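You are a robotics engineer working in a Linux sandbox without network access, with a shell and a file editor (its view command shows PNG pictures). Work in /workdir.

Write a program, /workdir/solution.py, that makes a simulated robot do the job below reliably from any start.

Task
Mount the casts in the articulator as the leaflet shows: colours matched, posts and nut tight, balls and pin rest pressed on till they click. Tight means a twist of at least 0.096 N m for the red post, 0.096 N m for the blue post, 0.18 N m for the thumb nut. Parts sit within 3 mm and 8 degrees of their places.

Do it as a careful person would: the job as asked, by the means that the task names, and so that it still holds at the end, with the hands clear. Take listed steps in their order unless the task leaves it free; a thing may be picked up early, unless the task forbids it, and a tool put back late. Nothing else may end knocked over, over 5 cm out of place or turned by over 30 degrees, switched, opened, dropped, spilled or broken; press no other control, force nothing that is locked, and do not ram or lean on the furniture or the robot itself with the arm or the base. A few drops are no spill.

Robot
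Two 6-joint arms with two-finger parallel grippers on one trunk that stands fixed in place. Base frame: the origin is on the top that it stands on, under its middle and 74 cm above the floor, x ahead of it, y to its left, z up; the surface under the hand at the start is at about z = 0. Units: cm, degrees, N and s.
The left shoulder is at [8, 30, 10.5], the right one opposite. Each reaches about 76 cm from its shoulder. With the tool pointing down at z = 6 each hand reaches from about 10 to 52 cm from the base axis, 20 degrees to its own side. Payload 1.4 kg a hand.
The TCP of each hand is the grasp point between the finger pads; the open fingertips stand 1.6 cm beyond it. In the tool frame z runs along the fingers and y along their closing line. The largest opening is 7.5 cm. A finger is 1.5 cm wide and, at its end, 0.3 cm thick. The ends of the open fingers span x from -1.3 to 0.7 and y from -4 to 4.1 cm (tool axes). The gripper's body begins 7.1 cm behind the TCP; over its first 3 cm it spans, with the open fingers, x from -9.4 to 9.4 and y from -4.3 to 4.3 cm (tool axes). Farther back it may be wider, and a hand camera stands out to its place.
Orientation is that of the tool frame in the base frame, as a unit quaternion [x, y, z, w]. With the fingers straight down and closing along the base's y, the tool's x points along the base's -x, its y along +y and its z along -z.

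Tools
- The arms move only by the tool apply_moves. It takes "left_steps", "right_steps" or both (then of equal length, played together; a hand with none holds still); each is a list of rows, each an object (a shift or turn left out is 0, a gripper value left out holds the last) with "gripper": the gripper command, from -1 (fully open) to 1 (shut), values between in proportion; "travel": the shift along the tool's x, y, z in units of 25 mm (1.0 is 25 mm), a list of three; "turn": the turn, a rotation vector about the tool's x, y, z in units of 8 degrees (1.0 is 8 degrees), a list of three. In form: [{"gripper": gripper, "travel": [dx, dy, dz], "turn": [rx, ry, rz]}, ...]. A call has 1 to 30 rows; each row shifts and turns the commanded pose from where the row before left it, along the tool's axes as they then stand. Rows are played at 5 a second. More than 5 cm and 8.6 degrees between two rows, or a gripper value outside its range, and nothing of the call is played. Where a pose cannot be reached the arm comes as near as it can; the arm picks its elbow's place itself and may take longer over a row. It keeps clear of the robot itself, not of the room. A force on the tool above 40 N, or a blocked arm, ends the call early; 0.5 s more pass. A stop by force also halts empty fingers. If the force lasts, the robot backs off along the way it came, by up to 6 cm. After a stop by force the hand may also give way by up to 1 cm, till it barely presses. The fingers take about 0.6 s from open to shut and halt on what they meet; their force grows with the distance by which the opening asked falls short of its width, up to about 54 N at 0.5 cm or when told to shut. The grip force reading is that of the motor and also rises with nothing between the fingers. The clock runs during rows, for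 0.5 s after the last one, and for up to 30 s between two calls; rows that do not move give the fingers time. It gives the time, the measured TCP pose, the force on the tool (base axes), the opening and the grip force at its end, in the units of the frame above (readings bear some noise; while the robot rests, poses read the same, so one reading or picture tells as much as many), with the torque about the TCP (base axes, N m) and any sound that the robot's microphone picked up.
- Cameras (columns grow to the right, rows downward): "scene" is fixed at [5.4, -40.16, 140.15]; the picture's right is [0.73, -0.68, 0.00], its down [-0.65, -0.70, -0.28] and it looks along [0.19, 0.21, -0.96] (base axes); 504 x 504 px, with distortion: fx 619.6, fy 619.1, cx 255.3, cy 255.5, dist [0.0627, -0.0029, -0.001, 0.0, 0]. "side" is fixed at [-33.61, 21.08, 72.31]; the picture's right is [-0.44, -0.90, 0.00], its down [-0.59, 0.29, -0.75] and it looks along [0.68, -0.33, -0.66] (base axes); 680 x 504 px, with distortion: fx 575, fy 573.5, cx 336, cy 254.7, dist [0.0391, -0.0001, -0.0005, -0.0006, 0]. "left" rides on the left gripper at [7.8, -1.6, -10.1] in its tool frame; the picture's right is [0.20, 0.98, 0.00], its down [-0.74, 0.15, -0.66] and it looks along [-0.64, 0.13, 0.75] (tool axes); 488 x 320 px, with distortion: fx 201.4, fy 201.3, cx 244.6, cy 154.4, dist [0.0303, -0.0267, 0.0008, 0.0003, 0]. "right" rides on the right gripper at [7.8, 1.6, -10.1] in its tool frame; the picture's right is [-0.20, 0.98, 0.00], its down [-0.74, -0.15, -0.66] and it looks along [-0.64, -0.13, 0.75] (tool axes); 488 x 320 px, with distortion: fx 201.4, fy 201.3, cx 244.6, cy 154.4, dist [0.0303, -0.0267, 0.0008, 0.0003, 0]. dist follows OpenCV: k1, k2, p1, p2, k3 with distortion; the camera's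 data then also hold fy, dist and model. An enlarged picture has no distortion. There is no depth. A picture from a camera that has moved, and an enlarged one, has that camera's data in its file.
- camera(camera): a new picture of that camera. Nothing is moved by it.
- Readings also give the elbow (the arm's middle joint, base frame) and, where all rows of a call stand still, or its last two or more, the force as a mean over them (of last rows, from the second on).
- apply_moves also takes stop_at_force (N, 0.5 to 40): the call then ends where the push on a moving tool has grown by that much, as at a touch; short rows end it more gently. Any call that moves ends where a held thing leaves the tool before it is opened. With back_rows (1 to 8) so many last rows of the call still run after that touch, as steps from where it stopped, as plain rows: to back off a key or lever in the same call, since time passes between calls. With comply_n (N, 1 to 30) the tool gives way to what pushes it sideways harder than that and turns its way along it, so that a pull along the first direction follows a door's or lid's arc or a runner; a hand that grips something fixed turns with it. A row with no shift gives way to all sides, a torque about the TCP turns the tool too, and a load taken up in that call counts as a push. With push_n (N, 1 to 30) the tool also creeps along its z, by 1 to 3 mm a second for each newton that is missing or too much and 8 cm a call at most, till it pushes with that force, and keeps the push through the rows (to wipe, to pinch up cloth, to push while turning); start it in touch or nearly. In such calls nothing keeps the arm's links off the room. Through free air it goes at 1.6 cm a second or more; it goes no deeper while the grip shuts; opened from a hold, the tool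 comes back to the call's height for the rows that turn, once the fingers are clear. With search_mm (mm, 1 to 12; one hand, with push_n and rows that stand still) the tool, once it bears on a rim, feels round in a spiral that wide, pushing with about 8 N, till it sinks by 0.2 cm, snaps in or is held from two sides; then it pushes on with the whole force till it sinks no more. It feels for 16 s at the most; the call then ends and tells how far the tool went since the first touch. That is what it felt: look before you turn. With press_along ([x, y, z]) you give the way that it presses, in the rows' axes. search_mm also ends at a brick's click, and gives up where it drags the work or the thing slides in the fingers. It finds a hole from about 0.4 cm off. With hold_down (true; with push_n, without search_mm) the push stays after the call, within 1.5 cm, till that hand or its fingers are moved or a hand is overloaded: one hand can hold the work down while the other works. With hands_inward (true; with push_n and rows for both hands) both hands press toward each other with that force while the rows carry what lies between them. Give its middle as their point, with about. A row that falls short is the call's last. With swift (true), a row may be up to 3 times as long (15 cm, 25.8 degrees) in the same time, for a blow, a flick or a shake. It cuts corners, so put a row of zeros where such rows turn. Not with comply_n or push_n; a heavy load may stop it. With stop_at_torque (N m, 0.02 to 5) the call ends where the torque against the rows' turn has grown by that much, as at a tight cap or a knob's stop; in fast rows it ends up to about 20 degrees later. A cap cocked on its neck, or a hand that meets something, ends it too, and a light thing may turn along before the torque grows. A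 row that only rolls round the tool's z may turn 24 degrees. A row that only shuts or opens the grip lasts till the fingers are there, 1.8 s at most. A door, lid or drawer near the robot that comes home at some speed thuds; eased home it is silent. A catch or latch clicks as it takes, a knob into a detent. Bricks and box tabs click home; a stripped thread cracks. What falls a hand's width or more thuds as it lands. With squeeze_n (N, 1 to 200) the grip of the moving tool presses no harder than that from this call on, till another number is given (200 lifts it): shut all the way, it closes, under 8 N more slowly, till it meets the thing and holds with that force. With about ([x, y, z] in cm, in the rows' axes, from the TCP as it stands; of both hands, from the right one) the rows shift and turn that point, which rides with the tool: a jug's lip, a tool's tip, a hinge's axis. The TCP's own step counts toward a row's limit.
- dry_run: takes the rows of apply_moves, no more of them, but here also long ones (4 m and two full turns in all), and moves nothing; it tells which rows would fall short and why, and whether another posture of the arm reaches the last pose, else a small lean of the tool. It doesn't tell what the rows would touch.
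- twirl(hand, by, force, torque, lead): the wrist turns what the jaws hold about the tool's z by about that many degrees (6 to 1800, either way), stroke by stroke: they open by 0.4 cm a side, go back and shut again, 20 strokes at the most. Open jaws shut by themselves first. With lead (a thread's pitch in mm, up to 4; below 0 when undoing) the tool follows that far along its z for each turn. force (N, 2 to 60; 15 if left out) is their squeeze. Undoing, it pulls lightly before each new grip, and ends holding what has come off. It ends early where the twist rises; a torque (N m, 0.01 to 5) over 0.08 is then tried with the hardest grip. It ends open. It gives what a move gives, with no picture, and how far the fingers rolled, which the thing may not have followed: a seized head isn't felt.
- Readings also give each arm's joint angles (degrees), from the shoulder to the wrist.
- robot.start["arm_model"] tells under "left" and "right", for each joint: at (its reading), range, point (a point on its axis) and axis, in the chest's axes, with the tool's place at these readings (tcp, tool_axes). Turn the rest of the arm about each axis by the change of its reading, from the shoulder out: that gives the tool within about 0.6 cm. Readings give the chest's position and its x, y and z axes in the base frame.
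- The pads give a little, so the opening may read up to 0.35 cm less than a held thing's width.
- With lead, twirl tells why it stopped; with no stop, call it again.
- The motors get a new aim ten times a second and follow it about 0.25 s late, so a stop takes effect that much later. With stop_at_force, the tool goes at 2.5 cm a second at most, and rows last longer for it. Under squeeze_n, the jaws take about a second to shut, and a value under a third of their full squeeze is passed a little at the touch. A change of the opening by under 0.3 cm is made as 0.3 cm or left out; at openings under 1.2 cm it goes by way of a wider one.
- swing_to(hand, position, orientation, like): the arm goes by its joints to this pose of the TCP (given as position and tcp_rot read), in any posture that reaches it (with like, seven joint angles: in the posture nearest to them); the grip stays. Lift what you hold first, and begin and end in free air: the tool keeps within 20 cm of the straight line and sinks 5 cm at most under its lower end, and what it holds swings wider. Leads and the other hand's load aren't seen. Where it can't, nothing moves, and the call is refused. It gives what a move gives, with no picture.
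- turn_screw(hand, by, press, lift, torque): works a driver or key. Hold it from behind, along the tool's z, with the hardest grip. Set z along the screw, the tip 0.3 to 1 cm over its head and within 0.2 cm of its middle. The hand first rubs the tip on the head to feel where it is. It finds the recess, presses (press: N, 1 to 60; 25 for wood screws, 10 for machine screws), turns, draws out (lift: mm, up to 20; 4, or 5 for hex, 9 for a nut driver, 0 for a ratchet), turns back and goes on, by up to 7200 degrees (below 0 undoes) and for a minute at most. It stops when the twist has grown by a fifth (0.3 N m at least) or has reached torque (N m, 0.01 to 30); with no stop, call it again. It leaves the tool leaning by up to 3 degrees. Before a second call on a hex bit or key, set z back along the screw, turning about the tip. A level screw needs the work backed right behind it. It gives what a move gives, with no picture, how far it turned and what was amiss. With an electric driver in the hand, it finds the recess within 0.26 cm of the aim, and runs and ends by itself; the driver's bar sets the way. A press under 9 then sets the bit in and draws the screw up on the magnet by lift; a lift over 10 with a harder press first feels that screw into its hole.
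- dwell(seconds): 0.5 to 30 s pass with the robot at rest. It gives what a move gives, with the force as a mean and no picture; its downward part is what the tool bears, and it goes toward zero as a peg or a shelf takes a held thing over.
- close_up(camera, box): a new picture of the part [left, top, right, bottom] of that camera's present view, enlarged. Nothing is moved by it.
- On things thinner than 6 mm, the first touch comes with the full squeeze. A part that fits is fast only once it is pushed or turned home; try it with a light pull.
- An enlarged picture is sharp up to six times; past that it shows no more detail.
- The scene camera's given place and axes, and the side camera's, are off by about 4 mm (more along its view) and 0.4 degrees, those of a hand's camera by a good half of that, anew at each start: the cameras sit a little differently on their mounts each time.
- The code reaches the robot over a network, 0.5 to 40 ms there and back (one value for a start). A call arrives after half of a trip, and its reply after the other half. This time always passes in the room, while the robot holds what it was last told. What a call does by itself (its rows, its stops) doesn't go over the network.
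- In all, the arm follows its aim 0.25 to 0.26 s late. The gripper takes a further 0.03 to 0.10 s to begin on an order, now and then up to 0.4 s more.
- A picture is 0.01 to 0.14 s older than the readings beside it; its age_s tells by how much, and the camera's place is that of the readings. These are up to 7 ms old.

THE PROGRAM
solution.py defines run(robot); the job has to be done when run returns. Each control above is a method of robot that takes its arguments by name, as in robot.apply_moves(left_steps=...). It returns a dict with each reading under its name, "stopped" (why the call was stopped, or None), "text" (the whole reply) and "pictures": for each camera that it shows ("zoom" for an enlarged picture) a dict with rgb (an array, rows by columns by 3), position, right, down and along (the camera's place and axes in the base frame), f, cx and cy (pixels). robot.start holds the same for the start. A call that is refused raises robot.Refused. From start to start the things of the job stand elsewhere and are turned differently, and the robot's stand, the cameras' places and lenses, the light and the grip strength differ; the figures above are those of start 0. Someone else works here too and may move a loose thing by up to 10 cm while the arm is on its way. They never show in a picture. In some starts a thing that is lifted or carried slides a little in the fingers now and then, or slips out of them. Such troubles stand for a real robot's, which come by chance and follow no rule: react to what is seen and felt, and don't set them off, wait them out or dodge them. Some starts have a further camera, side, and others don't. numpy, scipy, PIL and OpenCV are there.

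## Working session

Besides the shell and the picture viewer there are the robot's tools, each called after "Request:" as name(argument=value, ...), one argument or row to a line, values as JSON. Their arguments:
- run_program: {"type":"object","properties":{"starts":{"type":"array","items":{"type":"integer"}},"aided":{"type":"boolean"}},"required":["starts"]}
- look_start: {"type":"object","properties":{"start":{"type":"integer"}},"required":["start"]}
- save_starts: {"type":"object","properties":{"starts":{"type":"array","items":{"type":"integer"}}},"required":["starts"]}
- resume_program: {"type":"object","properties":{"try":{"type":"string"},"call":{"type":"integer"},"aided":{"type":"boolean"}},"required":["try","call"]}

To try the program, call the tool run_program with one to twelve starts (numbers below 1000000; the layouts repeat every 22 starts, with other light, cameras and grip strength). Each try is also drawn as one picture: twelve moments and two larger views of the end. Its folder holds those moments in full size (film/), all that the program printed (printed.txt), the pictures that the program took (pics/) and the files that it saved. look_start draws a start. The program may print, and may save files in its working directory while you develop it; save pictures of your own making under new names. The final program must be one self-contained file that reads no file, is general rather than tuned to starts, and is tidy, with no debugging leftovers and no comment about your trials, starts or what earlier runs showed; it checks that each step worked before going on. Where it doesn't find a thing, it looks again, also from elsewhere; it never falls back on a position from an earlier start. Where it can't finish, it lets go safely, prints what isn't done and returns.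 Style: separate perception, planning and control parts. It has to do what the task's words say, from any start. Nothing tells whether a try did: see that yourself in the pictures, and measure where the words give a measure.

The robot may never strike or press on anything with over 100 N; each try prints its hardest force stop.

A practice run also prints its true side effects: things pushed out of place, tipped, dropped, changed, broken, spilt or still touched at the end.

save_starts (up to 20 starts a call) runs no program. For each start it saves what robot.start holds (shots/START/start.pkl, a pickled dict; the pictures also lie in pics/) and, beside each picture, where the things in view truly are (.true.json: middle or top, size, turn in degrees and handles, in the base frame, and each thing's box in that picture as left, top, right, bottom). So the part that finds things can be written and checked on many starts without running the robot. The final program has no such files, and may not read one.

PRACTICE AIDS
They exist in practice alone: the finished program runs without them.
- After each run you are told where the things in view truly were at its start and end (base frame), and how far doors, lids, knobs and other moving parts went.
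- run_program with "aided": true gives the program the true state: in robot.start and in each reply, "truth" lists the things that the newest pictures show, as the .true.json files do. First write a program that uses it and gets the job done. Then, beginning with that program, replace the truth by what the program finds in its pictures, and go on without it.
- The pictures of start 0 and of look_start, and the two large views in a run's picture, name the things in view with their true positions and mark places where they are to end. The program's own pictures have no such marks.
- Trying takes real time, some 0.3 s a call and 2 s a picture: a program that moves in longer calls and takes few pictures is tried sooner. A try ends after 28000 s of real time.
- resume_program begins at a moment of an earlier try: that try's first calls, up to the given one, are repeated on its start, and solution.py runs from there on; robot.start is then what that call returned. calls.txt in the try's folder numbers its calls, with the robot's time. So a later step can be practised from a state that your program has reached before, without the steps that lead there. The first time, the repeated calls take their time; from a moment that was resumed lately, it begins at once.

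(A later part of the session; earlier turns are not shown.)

```bash
cd /workdir && wc -l src/*.py
```

```text
   119 src/a_geometry.py
   198 src/b_shapes.py
   110 src/b_things.py
   210 src/c_belief.py
   208 src/c_vision.py
   152 src/c_weyes.py
   362 src/c_xfinder.py
    92 src/d_kinematics.py
   175 src/e_room.py
   465 src/f_planner.py
    45 src/f_steps.py
   189 src/g_arm.py
   534 src/h_skills.py
   137 src/i_job.py
  2996 total
```

```bash
cd /workdir && cat src/h_skills.py
```

```text
# ======================================================================================
# Control: taking, placing, screwing and pressing
# ======================================================================================

PITCH, HARDEST = 0.1, 200
WRIST_FRICTION = 0.08
STACK = "lower cast", "wax bite", "upper cast", "orange plate"
LOOKOUTS = 16
TIP = (0, 0, 1.55)
PECKS = 16


class Hunt:
    """Where a part goes on, counted from where it seems to; each miss makes a spot less likely."""
    SPOTS = level(grid_of([(-0.45, -0.45), (0.46, 0.46)], 0.03), 0)

    def __init__(self):
        self.odds = self.near(np.zeros(3), 0.12)

    def near(self, spots, width=0.06):
        return np.exp(-(norm(self.SPOTS - spots) / width) ** 2 / 2)

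    def best(self):
        return self.SPOTS[(self.near(self.SPOTS[:, None]) @ self.odds).argmax()]

    def missed(self, spot):
        self.odds *= 1 - 0.9 * self.near(spot)


class Bench:
    """The robot at its table, with the skills that the job is made of."""

    def __init__(self, robot):
        self.belief = Belief()
        for side in SIDES:
            chain = Chain(robot.start["arm_model"][side], np.array(robot.start["chest position"]))
            self.belief.add_hand(side, chain, robot.start)
        self.eyes = Eyes(robot, self.belief)
        self.finder = Finder(self.belief, self.eyes)
        self.planner = Planner(self.belief, self.finder)
        self.arms = {side: Arm(robot, side, self.belief, self.eyes, self.planner.guards[side]) for side in SIDES}
        self.calibrated, self.turned, self.leg, self.base_slid = set(), {}, None, False

    def go(self, arm, joints, opening=None):
        if joints is None:
            raise Trouble(f"the {arm.side} arm does not reach there")
        arm.travel(self.planner.route(arm.side, joints, max(arm.opening, opening or 0)), opening)
        for name in self.planner.held(arm.side):
            self.loosen_in_hand(name, (0.02, 0.005, 0.02), (0.1, 0.5, 0.1))

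    def go_over(self, arm, T, height, opening=None):
        """Go to well over a pose, and at least to a little over this height above it."""
        self.go(arm, self.planner.over(arm.side, T, height + np.array([2.5, 1.5, 0.8]), opening or arm.opening), opening)

    def park(self, arm, posture):
        if norm(arm.hand.joints - posture) > 5 * DEG:
            self.go(arm, posture)

    def use(self, side):
        """Get one arm ready for work: the other one out of its way, and its own errors measured."""
        arm = self.arms[side]
        other = SIDES[side == "left"]
        self.park(self.arms[other], self.planner.parked(other))
        self.planner.working = side
        if side not in self.calibrated and self.belief.known(["base"]):
            self.calibrate(arm)
        return arm

    def calibrate(self, arm):
        for roll in (0, 60, -60):
            joints = self.planner.viewpoint(arm.side, point(self.belief.pose("base"), SHAPES["base"].centre), roll)
            if joints is not None:
                self.go(arm, joints, FULL_OPENING)
                self.eyes.see_fingers(arm.side)
                if not self.eyes.look(arm.side, ["base"])["base"].good and not roll:
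                    raise Unseen("base")
        self.calibrated.add(arm.side)

    def lookouts(self):
        """Move the arms from one posture to the next; yields the camera that each one gives a new view."""
        yield "scene"
        if self.planner.working:
            yield self.planner.working
        for swings in ((0, 0), (-30, -30), (45, -30), (-30, 45)):
            for swing, side in sorted(zip(swings, SIDES)):
                posture = PARKINGS[0] + np.eye(6)[0] * swing * DEG
                with contextlib.suppress(Trouble):
                    self.park(self.arms[side], posture if self.planner.keeps_in(side, posture) else PARKINGS[0])
            yield "scene"
        for _ in range(LOOKOUTS):
            with contextlib.suppress(Trouble):
                yield self.look_down_on(self.finder.next_spot(), 18)

    def look_down_on(self, spot, distance):
        """Bring the camera of the hand that gets there best over a spot, or near it; returns that camera."""
        inward = unit(level(TABLE_MIDDLE, 0).mean(0) - spot) * (1, 1, 0)
        sides = sorted(SIDES, key=lambda side: abs(norm(self.arms[side].chain.foot - spot) - 30))
        for aim, side in itertools.product(spot + np.outer((0, 0.5, 1), distance * inward), sides):
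            if self.planner.viewpoint(side, aim, 0, distance) is not None:
                self.go(self.use(side), self.planner.viewpoint(side, aim, 0, distance), FULL_OPENING)
                return side
        raise Trouble("no hand gets a view there")

    def find(self, names):
        """Search for things till all are found but for mere scenery."""
        for name in names:
            self.finder.lose(name)
        for camera in self.lookouts():
            names = self.finder.search(camera, names)
            if not set(names) - set(SCENERY[1:]):
                return
        if set(names) - set(SCENERY):
            raise Trouble(f"not found: {', '.join(names)}")

    def loosen_in_hand(self, name, shift, turn):
        """Allow for a slide of a held part, given along the tool's axes."""
        back = adjoint(inverse(self.belief.frames[name].pose))
        self.belief.loosen(name, back @ spread(shift, turn) @ back.T)

    def sight(self, camera, name):
        """Look at a part that is to be taken; where it does not plainly match, search around there for it."""
        fit, T = self.eyes.look(camera, [name])[name], self.belief.pose(name)
        if fit.match < SURE_MATCH and self.belief.frames[name].parent is None:
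            if not self.finder.search(camera, [name], T[:2, 3] + np.array([(-10, -10), (10, 10)])):
                gaps = [gap(self.belief.pose(name), T @ turn) for turn in alike(name, T)]
                if min(distance + 5 * angle for distance, angle in gaps) > 2:
                    raise Trouble(f"the {name} lies otherwise than was thought")
                return
            self.rest_on_table(name, T, T)
            fit = self.eyes.look(camera, [name])[name]
        if not fit.good:
            raise Unseen(name)

    def reach_for(self, arm, name, grip, lift):
        """Bring the open fingers around a part, looking at it on the way."""
        def aim(height=0.0):
            return shifted(grip.on(self.belief.pose(name)), height * Z)

        over = self.corners(name)[:, 2].max() - carry(aim(), PAD)[:, 2].min()
        above = self.planner.eased(arm.side, aim(over + 2.5))
        aside = None if above is None else self.planner.aside(arm.side, above, grip.opening)
        if aside is not None:
            self.go(arm, aside, grip.opening)
            self.eyes.look(arm.side, [name])
        self.go_over(arm, aim(), over, grip.opening)
        self.sight(arm.side, name)
        arm.glide(aim(max(min(lift, over + 0.4), 0.6)), 1.5)
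        self.eyes.look(arm.side, [name])
        arm.settle(aim(), within=(0.12, 0.1))
        self.eyes.look(arm.side, [name])
        arm.settle(aim(), within=(0.15, 0.12))

    def take(self, arm, step, grip):
        name = step.name
        lift = step.entry + 0.7 if self.belief.frames[name].parent == "base" else step.lift
        self.reach_for(arm, name, grip, lift)
        swing = gap(grip.on(self.belief.pose(name)), self.belief.pose(name) @ grip.pose)[1] / DEG
        arm.fingers(0, squeeze_n=step.squeeze)
        if swing > 5:
            arm.call("dwell", seconds=0.5)
        if abs(arm.opening - grip.width) > 0.65:
            raise Trouble(f"the fingers missed the {name}")
        self.belief.hang(name, arm.side)
        self.loosen_in_hand(name, (0.04, 0.15, 0.03), (1.5, 0.7, 3.0))
        if swing > 5:
            self.belief.put(name, arm.side, inverse(grip.pose), spread(0.1, swing / 3))
        arm.glide(shifted(arm.pose, lift * Z))
        self.eyes.look(arm.side, [name])
        if arm.opening < grip.width - 0.7:
            raise Trouble(f"the {name} slid out of the fingers")

    def tool_for(self, name, T):
        """Where the hand has to be for the part that it holds to be at T."""
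        return T @ inverse(self.belief.frames[name].pose)

    def watch(self, arm, name, onto, wide=False):
        """Look at a held part and at what it goes onto."""
        foot = self.belief.pose(name)[:3, 3]
        around = foot + level(circle(10.0 if wide else 3.0), -min(foot[2], 5.0 if wide else 1.5))
        return self.eyes.look(arm.side, [name, *onto], np.vstack([self.corners(name), around]))

    def watch_base(self, arm, step):
        """Take a wide look at a held part over its seat, and make sure that the articulator is still there."""
        fits = self.watch(arm, step.name, step.onto, wide=True)
        in_view = [fits[name] for name in self.finder.family("base") if name in fits and fits[name].length > 5]
        if in_view and not any(fit.good for fit in in_view):
            raise Unseen("base")

    def corners(self, name):
        return carry(self.belief.pose(name), SHAPES[name].corners)

    def hold_at(self, arm, name, T, within=0.06, tries=3):
        arm.settle(self.tool_for(name, T), self.belief.frames[name].pose[:3, 3], (within, 0.15), tries)

    def line_up(self, arm, name, onto, goal, height):
        """Hold a part that high over its goal, till the cameras agree."""
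        for attempt in range(4):
            self.hold_at(arm, name, shifted(goal(), height * Z))
            self.watch(arm, name, onto)
            if attempt == 0:
                self.eyes.look("scene", [name, *onto], np.vstack([self.corners(name), self.corners("base")]))
            miss = step_of(inverse(goal()) @ self.belief.pose(name))
            if norm(miss[:2]) < 0.08 and norm(miss[3:]) < 1.2 * DEG:
                return

    def height(self, name, goal):
        return self.belief.pose(name)[2, 3] - goal()[2, 3]

    def sink(self, arm, step, goal, aside):
        """Lower a part under a light push till it stops; returns its height then."""
        name, stalls = step.name, 0
        height = self.height(name, goal)
        while height > step.rest + 0.1:
            inside = height < step.entry - 0.3
            here = (self.belief.pose(name)[:3, 3] - goal()[:3, 3]) * (1, 1, 0)
            stride = (0.5 if stalls else 1.5) if inside else max(height - step.entry, 0) + 0.5
            target = (here / 2 if inside else aside) + max(height - stride, step.rest - 0.3) * Z
            arm.glide(self.tool_for(name, shifted(goal(), target)), 0.3, learn=False)
            self.loosen_in_hand(name, 0.02, 0.5)
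            self.watch(arm, name, step.onto)
            before, height = height, self.height(name, goal)
            stalls = stalls + 1 if height > before - 0.1 else 0
            held_up = height > target[2] + 0.3 and abs(height - step.entry) < 0.2
            if held_up or stalls > (2 if inside and height > step.rest + step.falls else 0):
                break
        return height

    def lower(self, arm, step, goal):
        """Line a held part up over its goal and lower it; where it lands on a rim, try around that spot."""
        name = step.name
        self.go_over(arm, self.tool_for(name, goal()), step.entry)
        self.watch_base(arm, step)
        arm.glide(self.tool_for(name, shifted(goal(), (step.entry + 0.7) * Z)))
        self.watch_base(arm, step)
        hunt = Hunt()
        for _ in range(PECKS):
            aside = hunt.best()
            self.line_up(arm, name, step.onto, lambda: shifted(goal(), aside), step.entry + 0.3)
            height = self.sink(arm, step, goal, aside)
            if height < step.rest + step.falls:
                return
            hunt.missed((self.belief.pose(name)[:3, 3] - goal()[:3, 3]) * (1, 1, 0))
            if abs(height - step.entry) < 0.3:
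                self.correct_height(name, "base", step.entry - 0.05 - height)
            arm.glide(shifted(arm.pose, (step.entry + 0.4 - height) * Z), learn=False)
        raise Trouble(f"the {name} does not go on")

    def set_down(self, arm, name, T):
        """Stand or lay a held part on the table."""
        self.go_over(arm, self.tool_for(name, T), 0)
        self.watch(arm, name, ())
        self.hold_at(arm, name, shifted(T, 0.8 * Z), 0.2, 2)
        for depth in (0.1, 0.45, 0.8, 1.15):
            before = arm.pose[2, 3]
            arm.glide(self.tool_for(name, shifted(T, -depth * Z)), 0.3, learn=False)
            if depth > 0.1 and arm.pose[2, 3] > before - 0.18:
                break
        self.correct_height(name, None, -self.height(name, lambda: T))

    def correct_height(self, name, support, by):
        """Take in that a held part, which bears on something, is so much higher than was believed."""
        T, slope = self.belief.relative(name, support)[0], np.r_[self.belief.pose(name)[2, :3], 0, 0, 0]
        self.belief.absorb([(name, support, shifted(T, by * Z), np.outer(slope, slope) / 0.1 ** 2, np.zeros(6))])

    def let_go(self, arm, name, grip, parent, T):
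        """Open the fingers, so that the part comes to rest at the height and the lean of the pose T."""
        belief = self.belief
        arm.fingers(grip.opening)
        belief.hang(name, parent)
        fall = max(belief.pose(name)[2, 3] - T[2, 3], 0)
        belief.frames[name].pose = shifted(belief.frames[name].pose, -fall * Z)
        belief.loosen(name, spread((0.1, 0.1, 0.06 + fall / 2), (1.5, 1.5, 2.0 * (name not in ROUND_PARTS))))
        self.rise_off(arm, name)

    def rise_off(self, arm, name):
        self.rise(arm, self.corners(name)[:, 2].max() - carry(arm.pose, PAD)[:, 2].min() + 1.0)

    def rise(self, arm, height):
        joints = self.planner.eased(arm.side, shifted(arm.pose, height * Z))
        with contextlib.suppress(Halted):
            arm.glide(shifted(arm.pose, height * Z) if joints is None else arm.hand.true_pose(joints))

    def seat(self, step):
        """Where a part belongs: on what it goes onto, as that truly stands."""
        base, under = self.belief.pose("base"), step.onto[0]
        foot = np.add(step.seat, step.entry * Z)
        astray = point(self.belief.pose(under) @ inverse(SEATS[under]), foot) - point(base, foot)
        if under in ROUND_PARTS:
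            astray = point(self.belief.pose(under), (0, 0, foot[2] - SEATS[under][2, 3])) - point(base, foot)
        return shifted(base @ SEATS[step.name], astray * (1, 1, 0))

    def rest_on_table(self, name, T, like):
        """Believe a part to be about at T, with the height and the lean of the pose like."""
        T = pose((*T[:2, 3], like[2, 3]), rot(yaw_of(T @ inverse(like)) * Z) @ like[:3, :3])
        self.belief.put(name, None, T, spread(0.01, 0.1))
        self.belief.stir(name, 0.3, 3)

    def leave(self, name, leg):
        """Put a held part down on the table."""
        arm = self.use(leg.side)
        self.set_down(arm, name, leg.goal)
        self.let_go(arm, name, leg.grip, None, leg.goal)
        self.rest_on_table(name, self.belief.pose(name), leg.goal)
        self.eyes.look(arm.side, [name])

    def slide_base(self, leg):
        arm = self.use(leg.side)
        self.reach_for(arm, "base", leg.grip, 1.5)
        arm.fingers(0, squeeze_n=40)
        self.belief.hang("base", arm.side)
        self.base_slid = True
        try:
            arm.settle(self.tool_for("base", shifted(leg.goal, 0.1 * Z)), within=(0.4, 0.4), tries=2, pace=0.5)
        finally:
            self.let_go(arm, "base", leg.grip, None, leg.goal)
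            self.rest_on_table("base", self.belief.pose("base"), leg.goal)
            self.eyes.look(arm.side, ["base"])

    def inspect(self, name):
        """Take a near look at a loose part."""
        self.sight(self.look_down_on(point(self.belief.pose(name), SHAPES[name].centre), 10), name)

    def fetch(self, step):
        """Get a part into a grip in which it can go to its seat."""
        for _ in range(4):
            leg = self.planner.next_leg(step, self.seat(step))
            if leg is None:
                self.inspect(step.name)
                raise Trouble(f"no hand can bring the {step.name} to its place")
            self.leg = leg
            self.take(self.use(leg.side), step, leg.grip)
            if leg.last:
                return
            self.leave(step.name, leg)
        raise Trouble(f"no good grip on the {step.name}")

    def place(self, step):
        """Put the held part on its seat, and make sure that it is there."""
        name, arm = step.name, self.use(self.leg.side)
        turn = flat_pose(0, 0, yaw_of(inverse(self.seat(step)) @ self.leg.goal))
        if name not in ROUND_PARTS:
            turn = min(alike(name, np.eye(4)), key=lambda one: gap(one, turn)[1])
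        self.lower(arm, step, lambda: self.seat(step) @ turn)
        self.let_go(arm, name, self.leg.grip, "base", shifted(self.seat(step), step.rest * Z))
        self.check_seated(arm, step)

    def astray(self, step):
        """How far a part is off its seat: sideways, in height and by its turn."""
        T = inverse(self.seat(step)) @ self.belief.pose(step.name)
        turns = [flat_pose(0, 0, yaw_of(T))] if step.name in ROUND_PARTS else alike(step.name, T)
        return norm(T[:2, 3]), T[2, 3], min(gap(T, turn)[1] for turn in turns)

    def views_of(self, arm, name):
        """Yields cameras that see a thing, the hand's from one side after the other."""
        yield arm.side
        yield "scene"
        for roll in (0, 60, -60):
            joints = self.planner.viewpoint(arm.side, point(self.belief.pose(name), SHAPES[name].centre), roll)
            if joints is not None:
                self.go(arm, joints)
                yield arm.side

    def check_seated(self, arm, step):
        name, match = step.name, 0
        for camera in self.views_of(arm, name):
            fit = self.eyes.look(camera, [name, *step.onto], self.corners(name))[name]
            match = max(match, fit.match * (fit.length > 1))
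            if fit.good:
                break
        if match < 0.33:
            raise Unseen(name)
        aside, height, turn = self.astray(step)
        if aside > 0.4 or height > step.rest + 0.4 or turn > 8 * DEG:
            raise Trouble(f"the {name} does not sit right")
        self.bed_in(step, step.rest)

    def bed_in(self, step, height):
        """Take in that a part stands upright over its seat, at this height."""
        T = shifted(self.seat(step), height * Z)
        T = T @ flat_pose(0, 0, yaw_of(inverse(T) @ self.belief.pose(step.name)))
        self.belief.insist(step.name, "base", inverse(self.belief.pose("base")) @ T, 0.08, (0.7, 0.7, 90))

    def press(self, step):
        """Press a part down with the fingertips, harder and harder till it clicks."""
        name = step.name
        way = self.planner.somehow(lambda: self.planner.approach(name, PRESSES[name]))
        if way is None:
            raise Trouble(f"no hand can press the {name}")
        side, grip = way
        arm = self.use(side)

        def aim(height):
            return shifted(self.belief.pose(name) @ grip.pose, height * Z)

        self.go_over(arm, aim(0), 0, grip.opening)
        self.eyes.look(side, [name, *step.onto], self.corners(name))
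        for height in (0.5, 0.3):
            arm.settle(aim(height), TIP, (0.1, 0.15), 3)
            self.eyes.look(side, [name, *step.onto], self.corners(name))
        with contextlib.suppress(Trouble):
            for force in range(0, 37, 4):
                arm.bear_down(aim(-0.2), TIP, force)
                if arm.reading.get("heard"):
                    break
        clicked = arm.reading.get("heard")
        arm.regain_aim()
        self.rise(arm, 2.5)
        if not clicked:
            raise Trouble(f"the {name} did not click")
        self.belief.loosen(name, spread((0, 0, 0.3), 0))
        self.bed_in(step, 0)


class Screwing:
    """One hand at work on a part that sits on its thread. Angles count clockwise."""

    def __init__(self, bench, step):
        self.bench, self.belief, self.step, self.name = bench, bench.belief, step, step.name
        way = bench.planner.somehow(lambda: bench.planner.sweep(self.name, self.thread(), SCREW_GRIPS[self.name]))
        if way is None:
            raise Trouble(f"no hand can turn the {self.name}")
        side, self.grip, self.reach = way
        self.arm, self.friction = bench.use(side), WRIST_FRICTION
        bench.turned.setdefault(self.name, 0.0)

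    @property
    def to_go(self):
        return self.step.turns * TURN - self.bench.turned[self.name]

    def thread(self):
        """The pose of the part, with the base's axes."""
        return pose(self.belief.pose(self.name)[:3, 3], self.belief.pose("base")[:3, :3])

    def come(self):
        grip = replace(self.grip, pose=inverse(self.belief.pose(self.name)) @ self.thread() @ self.grip.pose)
        self.bench.reach_for(self.arm, self.name, grip, 0.6)

    def clamp(self, squeeze):
        self.arm.fingers(0, squeeze_n=squeeze)
        if abs(self.arm.opening - self.grip.width) > 0.6:
            raise Unseen(self.name)

    def turn(self, start, end, sunk=-0.02, push=0.0):
        if start != end:
            angles = np.linspace(start, end, int(abs(end - start) / (8 * DEG)) + 2)
            spiral = pose(np.outer(angles * PITCH / TURN + sunk, -Z), rot(np.outer(angles, -Z)))
            self.arm.trace(self.thread() @ spiral @ self.grip.pose, push)

    def stroke(self, start, end, squeeze=HARDEST, push=0.0):
        """Grip at one angle, turn to another, let go and return; gives the twist met."""
        bench, arm, step = self.bench, self.arm, self.step
        self.turn(0, start)
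        self.clamp(squeeze)
        self.turn(start, end, 0.08 * (end > start), push)
        twist = arm.twist
        bench.turned[self.name] += end - start
        arm.fingers(self.grip.opening)
        self.turn(end, 0)
        self.belief.loosen(self.name, spread((0.02, 0.02, 0.08), (0.2, 0.2, 0)))
        self.belief.stir("base", 0.05, 0.5)
        bench.watch(arm, self.name, step.onto)
        bench.bed_in(step, step.rest * max(self.to_go / (step.turns * TURN), 0))
        arm.settle(self.thread() @ self.grip.pose, within=(0.15, 0.15), tries=2)
        return twist

    def run_down(self):
        """Turn the part to just short of its seat, and learn what twist the wrist reads by its own friction."""
        angle = self.to_go - 0.25 * TURN
        count = int(np.ceil(angle / self.reach))
        self.friction = np.median([self.stroke(0, angle / count, 20) for _ in range(count)] or [self.friction])

    def tighten(self, push=0.0):
        """Turn with the hardest grip till the twist has risen enough twice."""
        tight = 0
        while tight < 2 and self.to_go > -3 * TURN:
            twist = self.stroke(0, min(self.reach, max(self.to_go + 45 * DEG, 50 * DEG)), push=push)
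            tight += twist - self.friction > self.step.twist
        self.bench.turned[self.name] = self.step.turns * TURN
        if not tight:
            raise Trouble(f"the {self.name} does not get tight")

    def run(self):
        self.come()
        self.run_down()
        self.tighten()
        self.bench.rise_off(self.arm, self.name)


class StackScrewing(Screwing):
    """Screws the nut on, which drags the loose stack of casts round with it and shifts it in its play."""

    def stack_yaw(self):
        for name in STACK:
            self.belief.stir(name, 0.1, 7)
        for camera in (self.arm.side, "scene"):
            self.bench.eyes.look(camera, ["upper cast", "upper arm", self.name], self.bench.corners("upper cast"))
        return yaw_of(self.belief.relative("upper cast", "base")[0])

    def tighten(self, push=14.0):
        """Turning the nut back drags the stack back, and a push holds it there while the nut is turned home."""
        yaw = self.stack_yaw()
        for _ in range(3):
            for _ in range(5):
                if yaw > 0:
                    break
                self.stroke(min(45 * DEG - 6 * yaw, self.reach), 0, push=-2.0)
                yaw = self.stack_yaw()
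            super().tighten(push if yaw < 5.5 * DEG else push / 3)
            yaw = self.stack_yaw()
            if abs(yaw) < 4.5 * DEG:
                return
            self.stroke(min(90 * DEG, self.reach), 0)
            yaw = self.stack_yaw()
        super().tighten(push)

    def off_centre(self):
        names = ["upper arm", "beam", "base", self.name]
        for name in (*STACK, "upper arm", self.name):
            self.belief.stir(name, 0.15, 1)
        for camera in self.bench.views_of(self.arm, self.name):
            self.bench.eyes.look(camera, names)
        return (self.belief.pose("upper arm") - self.belief.pose("base") @ SEATS["upper arm"])[:3, 3] * (1, 1, 0)

    def run(self):
        super().run()
        for _ in range(3):
            off = self.off_centre()
            if norm(off) < 0.12:
                return
            self.come()
            self.clamp(20)
            self.arm.settle(shifted(self.arm.pose, -off), within=(0.05, 0.2), tries=3)
            self.arm.fingers(self.grip.opening)
            self.bench.rise_off(self.arm, self.name)
```

```bash
cd /workdir && cat src/g_arm.py src/f_steps.py src/i_job.py
```

```text
# ======================================================================================
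# Control: moving one arm
# ======================================================================================

FRICTION = np.array([0.15, 0.33, 0.33, 0.33, 0.22, 0.18]) * DEG
STIFFNESS = np.array([80, 80, 80, 10, 10, 10]) * 100.0


class Trouble(Exception):
    """A step that did not work out."""


class Halted(Trouble):
    """The robot kept an arm from coming nearer to its own body."""


class Touched(Trouble):
    """An arm met something on its way."""


class Unseen(Trouble):
    """A thing is not where it was believed to be."""

    def __init__(self, name):
        super().__init__(f"the {name} is not where it was")
        self.name = name


def rows_between(A, B, shift=4.8, turn=8.4 * DEG):
    """Rows of apply_moves that take the commanded pose from A to B."""
    distance, angle = gap(A, B)
    way = between(A, B, np.linspace(0, 1, int(max(distance / shift, angle / turn)) + 2))
    return [{"travel": (s[:3] / 2.5).tolist(), "turn": (s[3:] / (8 * DEG)).tolist()}
            for s in step_of(inverse(way[:-1]) @ way[1:])]


class Arm:
    """Moves one hand to true poses, in spite of the errors of its readings and of friction."""

    def __init__(self, robot, side, belief, eyes, guard):
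        self.robot, self.side, self.belief, self.eyes, self.guard = robot, side, belief, eyes, guard
        self.hand = belief.hands[side]
        self.chain, self.reading = self.hand.chain, robot.start
        self.aim, self.droop = reading_pose(robot.start, side), np.zeros(6)
        self.aim_known = self.leaning = False

    @property
    def pose(self):
        return self.hand.pose

    @property
    def opening(self):
        return self.reading[f"{self.side}_grip_width"]

    @property
    def force(self):
        return np.array(self.reading.get(f"{self.side}_mean force", self.reading[f"{self.side}_contact_force"]))

    @property
    def twist(self):
        """The torque about the upright that works against a clockwise turn, with the joints' friction in it."""
        return self.reading[f"{self.side}_wrist_torque"][2]

    def call(self, control, **arguments):
        try:
            self.reading = getattr(self.robot, control)(**arguments)
        except self.robot.Refused as refusal:
            self.lose_aim()
            raise Trouble(f"the robot refused a move: {refusal}") from refusal
        for side in SIDES:
            self.belief.follow(side, self.reading)
            self.eyes.openings[side] = self.reading[f"{side}_grip_width"]
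        if self.reading["stopped"] or "out of reach" in self.reading["text"]:
            self.lose_aim()
        if "left the tool" in (self.reading["stopped"] or ""):
            raise Trouble(f"a part slipped out of the {self.side} hand")
        leant, self.leaning = self.leaning, " leant on " in self.reading["text"]
        if self.leaning and not leant:
            raise Touched(f"the {self.side} arm touched something")
        short = re.search(r"short by ([\d.]+) cm and ([\d.]+) deg", self.reading["text"])
        if short and "would meet" in self.reading["text"]:
            self.guard.note_halt(self.hand.joints, self.opening)
            raise Halted(f"the {self.side} arm came too near to the robot")
        if short and (float(short[1]) > 1 or float(short[2]) > 4):
            raise Trouble(f"the {self.side} arm fell {short[0]}rees")
        return self.reading

    def lose_aim(self):
        """After a stop or a control that moves by itself, the commanded pose is only roughly known."""
        self.aim, self.aim_known = self.chain.forward(self.hand.joints + self.droop), False

    def regain_aim(self):
        if not self.aim_known:
            self.aim = self.chain.forward(self.chain.within(self.hand.joints + self.droop))
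            with contextlib.suppress(Trouble):
                self.call("swing_to", hand=self.side, position=self.aim[:3, 3].tolist(),
                          orientation=Rotation.from_matrix(self.aim[:3, :3]).as_quat().tolist(),
                          like=self.reading[f"{self.side}_joint angles"])
                self.aim_known = not self.reading["stopped"]

    def command(self, postures, gripper=None):
        """Command these postures one after the other."""
        aims = [self.aim, *self.chain.forward(self.chain.within(np.array(postures)))]
        rows = [(row, b) for a, b in zip(aims, aims[1:]) for row in rows_between(a, b)]
        for first in range(0, len(rows), 30):
            steps = [row if gripper is None else dict(row, gripper=gripper) for row, _ in rows[first:first + 30]]
            self.aim = aims[-1]
            if self.call("apply_moves", **{f"{self.side}_steps": steps})["stopped"]:
                raise Touched(f"the {self.side} arm was {self.reading['stopped']}")

    def _postures(self, way):
        """The postures for true poses that lead on from here in small steps."""
        postures, slack = self.hand.joints_for(way)
        if slack.min() < -5 * DEG or np.abs(np.diff(postures, axis=0, prepend=[self.hand.joints])).max() > 25 * DEG:
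            raise Trouble(f"the {self.side} arm does not reach there")
        return postures

    def _lead(self, goal):
        """The readings at which the joints are truly at goal, and how far the command must lead them."""
        way = goal - self.hand.joints - self.hand.play
        goal = goal - np.clip(self.hand.play - 5 * way, -self.hand.PLAY, self.hand.PLAY)
        return goal, self.droop + np.clip(2.3 * (goal - self.hand.joints), -FRICTION, FRICTION)

    def travel(self, route, opening=None):
        """Follow a route of postures through free air."""
        self.regain_aim()
        way = np.vstack([route[:1]] + [joint_way(a, b, 0.5)[1:] for a, b in zip(route, route[1:])])
        poses = self.chain.forward(way)
        steps = step_of(inverse(poses[:-1]) @ poses[1:])
        effort = np.r_[0, np.cumsum(np.maximum(norm(steps[:, :3]) / 4.2, norm(steps[:, 3:]) / (7.6 * DEG)) + 1e-6)]
        paces = np.convolve(np.ones(int(effort[-1]) + 1), (0.3, 0.4, 0.3))
        marks = np.cumsum(paces) * effort[-1] / paces.sum()
        postures = np.array([np.interp(marks, effort, column) for column in way.T]).T
        lead = self.droop + np.clip(np.diff(postures, axis=0, prepend=way[:1]), -FRICTION, FRICTION)
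        try:
            self.command(postures + lead, None if opening is None else gripper_value(opening))
        except Touched:
            self.back_out(way)
            raise

    def back_out(self, way):
        """Go back a little along a way on which the arm has met something, and shun that posture from now on."""
        met = self.hand.joints
        here = norm((way - met) * JOINT_WEIGHTS).argmin()
        self.command(way[max(here - 15, 0):here + 1:3][::-1] + self.droop)
        if norm((self.hand.joints - met) * JOINT_WEIGHTS) > 4:
            self.guard.touches.append(met)

    def glide(self, T, pace=1.0, learn=True):
        """Move straight to the true pose T, by pace cm a row at most."""
        distance, angle = gap(self.pose, T)
        count = int(max(distance / pace, angle / (4 * DEG))) + 1
        way = self._postures(between(self.pose, T, np.arange(1, count + 1) / count))
        goal, lead = self._lead(way[-1])
        self.command(way + (goal - way[-1]) + lead)
        if learn:
            self.droop += 0.45 * np.clip(goal - self.hand.joints, -0.6 * DEG, 0.6 * DEG)

    def _give(self, joints, at, force):
        """How far the command must lie beyond postures for a point of the tool to push down with a force."""
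        return -force * self.chain.rates(joints + self.hand.joint_errors(joints), at)[..., 2, :] / STIFFNESS

    def trace(self, way, push=0.0):
        """Follow true poses that lie a row apart, pushing down with a force."""
        postures = self._postures(way)
        lead = self.droop + np.clip(2 * np.diff(postures, axis=0), -FRICTION, FRICTION)
        self.command(postures[1:] + lead + self._give(postures[1:], (0, 0, 0), push))

    def bear_down(self, T, at, force):
        """Aim at the true pose T, and so far beyond it that a point of the tool pushes down with that force."""
        joints = self.hand.joints_for(T)[0]
        self.command([joints + self.droop + self._give(joints, at, force)] * 2)

    def settle(self, T, at=(0, 0, 0), within=(0.06, 0.15), tries=5, pace=1.0):
        """Glide till a point of the tool is where T puts it, within a level and an upright tolerance."""
        for _ in range(tries):
            miss = point(T, at) - point(self.pose, at)
            if norm(miss[:2]) < within[0] and abs(miss[2]) < within[1] and gap(self.pose, T)[1] < 0.8 * DEG:
                return
            self.glide(T, pace)

    def fingers(self, opening, **options):
        return self.call("apply_moves", **{f"{self.side}_steps": [{"gripper": gripper_value(opening)}]}, **options)


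def gripper_value(opening):
    return float(np.clip(1 - 2 * opening / FULL_OPENING, -1, 1))
# ======================================================================================
# Planning: the leaflet's steps
# ======================================================================================


@dataclass
class Step:
    """How one part goes on. Its seat is given in the base's frame, and the heights count from there.

    The part first meets what it goes onto at the height entry, and sinks to the height rest;
    it may be let go so much higher as it falls by itself. One that is screwed goes on by so many
    turns, till it bears the twist (N m).
    """
    name: str
    seat: tuple
    onto: tuple
    entry: float
    rest: float = 0.0
    falls: float = 0.25
    lift: float = 1.5
    squeeze: float = 20.0
    pressed: bool = False
    turns: int = 0
    twist: float = 0.0


STEPS = [
    Step("blue post", (5.5, 5.8, 1.5), ("base",), 1.2, 0.42, lift=2.0, squeeze=25, turns=4, twist=0.096),
    Step("red post", (-5.5, 5.8, 1.5), ("base",), 1.2, 0.42, lift=2.0, squeeze=25, turns=4, twist=0.096),
    Step("beam", (0, 5.8, 8.3), ("base", "red post", "blue post"), 2.0, squeeze=30),
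    Step("blue ball", (5.5, 5.8, 9.3), ("blue post", "beam"), 1.0, 0.2, 0.55, squeeze=35, pressed=True),
    Step("red ball", (-5.5, 5.8, 9.3), ("red post", "beam"), 1.0, 0.2, 0.55, squeeze=35, pressed=True),
    Step("green plate", (0, 0, 1.5), ("base",), 0.6),
    Step("pin rest", (0, -6.8, 1.5), ("base",), 0.7, 0.2, pressed=True),
    Step("lower cast", (0, 0, 2.5), ("green plate",), 0.6),
    Step("wax bite", (0, 0.55, 5.8), ("lower cast",), 0.5, squeeze=4),
    Step("upper cast", (0, 0, 6.4), ("wax bite", "lower cast"), 0.7),
    Step("orange plate", (0, 0, 10.15), ("upper cast",), 0.6),
    Step("upper arm", (0, 0, 10.85), ("orange plate", "red ball", "blue ball"), 2.1, squeeze=40),
    Step("incisal pin", (0, -6.8, 2.7), ("upper arm",), 9.6, lift=3.5, squeeze=30),
    Step("thumb nut", (0, 0, 12.05), ("orange plate", "upper arm"), 1.15, 0.57, turns=6, twist=0.18),
]
SEATS = {"base": np.eye(4)} | {step.name: pose(step.seat) for step in STEPS}




# ======================================================================================
# The job
# ======================================================================================

ATTEMPTS = 7


class Job:
    """Goes through the leaflet's steps, and gets over what goes wrong in each."""

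    def __init__(self, robot):
        self.bench = Bench(robot)
        self.belief, self.placed, self.done = self.bench.belief, set(), []

    def survey(self):
        bench = self.bench
        lost = bench.finder.search("scene", [name for name in SHAPES if name not in IN_BOARD])
        for arm in bench.arms.values():
            bench.park(arm, PARKINGS[0])
        bench.find(lost)

    def get_ready(self):
        """Measure the errors of both arms, and slide the base a little if a stud is too near an arm's foot."""
        bench = self.bench
        for side in sorted(set(SIDES) - bench.calibrated, reverse=True):
            bench.use(side)
        leg = None if self.placed or bench.base_slid or self.belief.root(STEPS[0].name) else bench.planner.room_for_posts()
        if leg:
            bench.slide_base(leg)

    def keep_track(self):
        """Find again whatever has been moved or lost."""
        loose = [n for n in SHAPES if self.belief.frames[n].parent is None]
        known = self.belief.known(loose)
        lost = self.bench.finder.gone(known) + [n for n in loose if n not in known and n not in SCENERY]
        if lost:
            self.bench.find(lost)

    def attempt(self, step):
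        bench = self.bench
        self.keep_track()
        self.get_ready()
        if step.name not in self.placed:
            if self.belief.root(step.name) is None:
                bench.fetch(step)
            bench.place(step)
            self.placed.add(step.name)
        if step.turns:
            (Screwing if step.onto[0] == "base" else StackScrewing)(bench, step).run()
        if step.pressed:
            bench.press(step)

    def recover(self, step, trouble, regrip):
        """Get the hand clear, find out where the part is, and put it down if it needs a new grip."""
        bench, name = self.bench, step.name
        arm = bench.arms[bench.planner.working or "left"]
        arm.call("dwell", seconds=0.5)
        held = self.belief.root(name) == arm.side
        aside, height, _ = bench.astray(step)
        if held and arm.opening > bench.leg.grip.width - 0.7:
            bench.rise(arm, max(step.entry + 1 - height, 1) if aside < 1.5 else 1)
            if regrip or not bench.leg.last:
                self.put_away(name)
        else:
            arm.fingers(min(max(arm.opening, 1) + 1.3, FULL_OPENING))
            bench.rise(arm, 3)
            if held:
                self.find_dropped(step, arm, aside < 0.6)
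        if isinstance(trouble, Unseen):
            self.relocate(trouble.name)

    def put_away(self, name, fall=0.0):
        bench = self.bench
        legs = bench.planner.put_away(bench.leg.side, name, bench.leg.grip, fall)
        if legs:
            bench.leave(name, legs[0])

    def find_dropped(self, step, arm, over_seat):
        """A part that slipped out right over its seat may have gone on by itself."""
        bench, name = self.bench, step.name
        if over_seat:
            self.belief.put(name, "base", pose(np.add(step.seat, step.rest * Z)), spread((0.2, 0.2, 0.3), 3))
            bench.check_seated(arm, step)
            self.placed.add(name)
        else:
            bench.finder.lose(name)

    def relocate(self, name):
        """Search for a thing; one that stood in the board may have been moved with that."""
        self.placed.discard(name)
        if self.belief.frames[name].parent == "board":
            self.bench.find(["board"])
            if self.bench.eyes.look("scene", [name])[name].match > 0.35:
                return
        self.bench.find([name])

    def do(self, step):
        trouble = None
        for attempt in range(ATTEMPTS):
            self.bench.planner.restless = 0.7 * max(attempt - 1, 0)
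            try:
                if trouble:
                    self.recover(step, trouble, regrip=attempt % 2 == 0)
                self.attempt(step)
                self.done.append(step.name)
                return
            except Trouble as new:
                trouble = new
        self.give_up(step)
        raise trouble

    def give_up(self, step):
        """Leave the part on the table if it is still in the hand."""
        with contextlib.suppress(Trouble):
            self.recover(step, Trouble(), regrip=True)
        for fall in (0.0, 0.6, 1.2):
            with contextlib.suppress(Trouble):
                if self.belief.root(step.name):
                    self.put_away(step.name, fall)

    def withdraw(self):
        for arm in self.bench.arms.values():
            with contextlib.suppress(Trouble):
                self.bench.park(arm, PARKINGS[0])


def run(robot):
    job = Job(robot)
    try:
        job.survey()
        for step in STEPS:
            job.do(step)
    except Trouble as trouble:
        print(f"Stopped: {trouble}. Not done: {', '.join(step.name for step in STEPS if step.name not in job.done)}.")
    job.withdraw()
```

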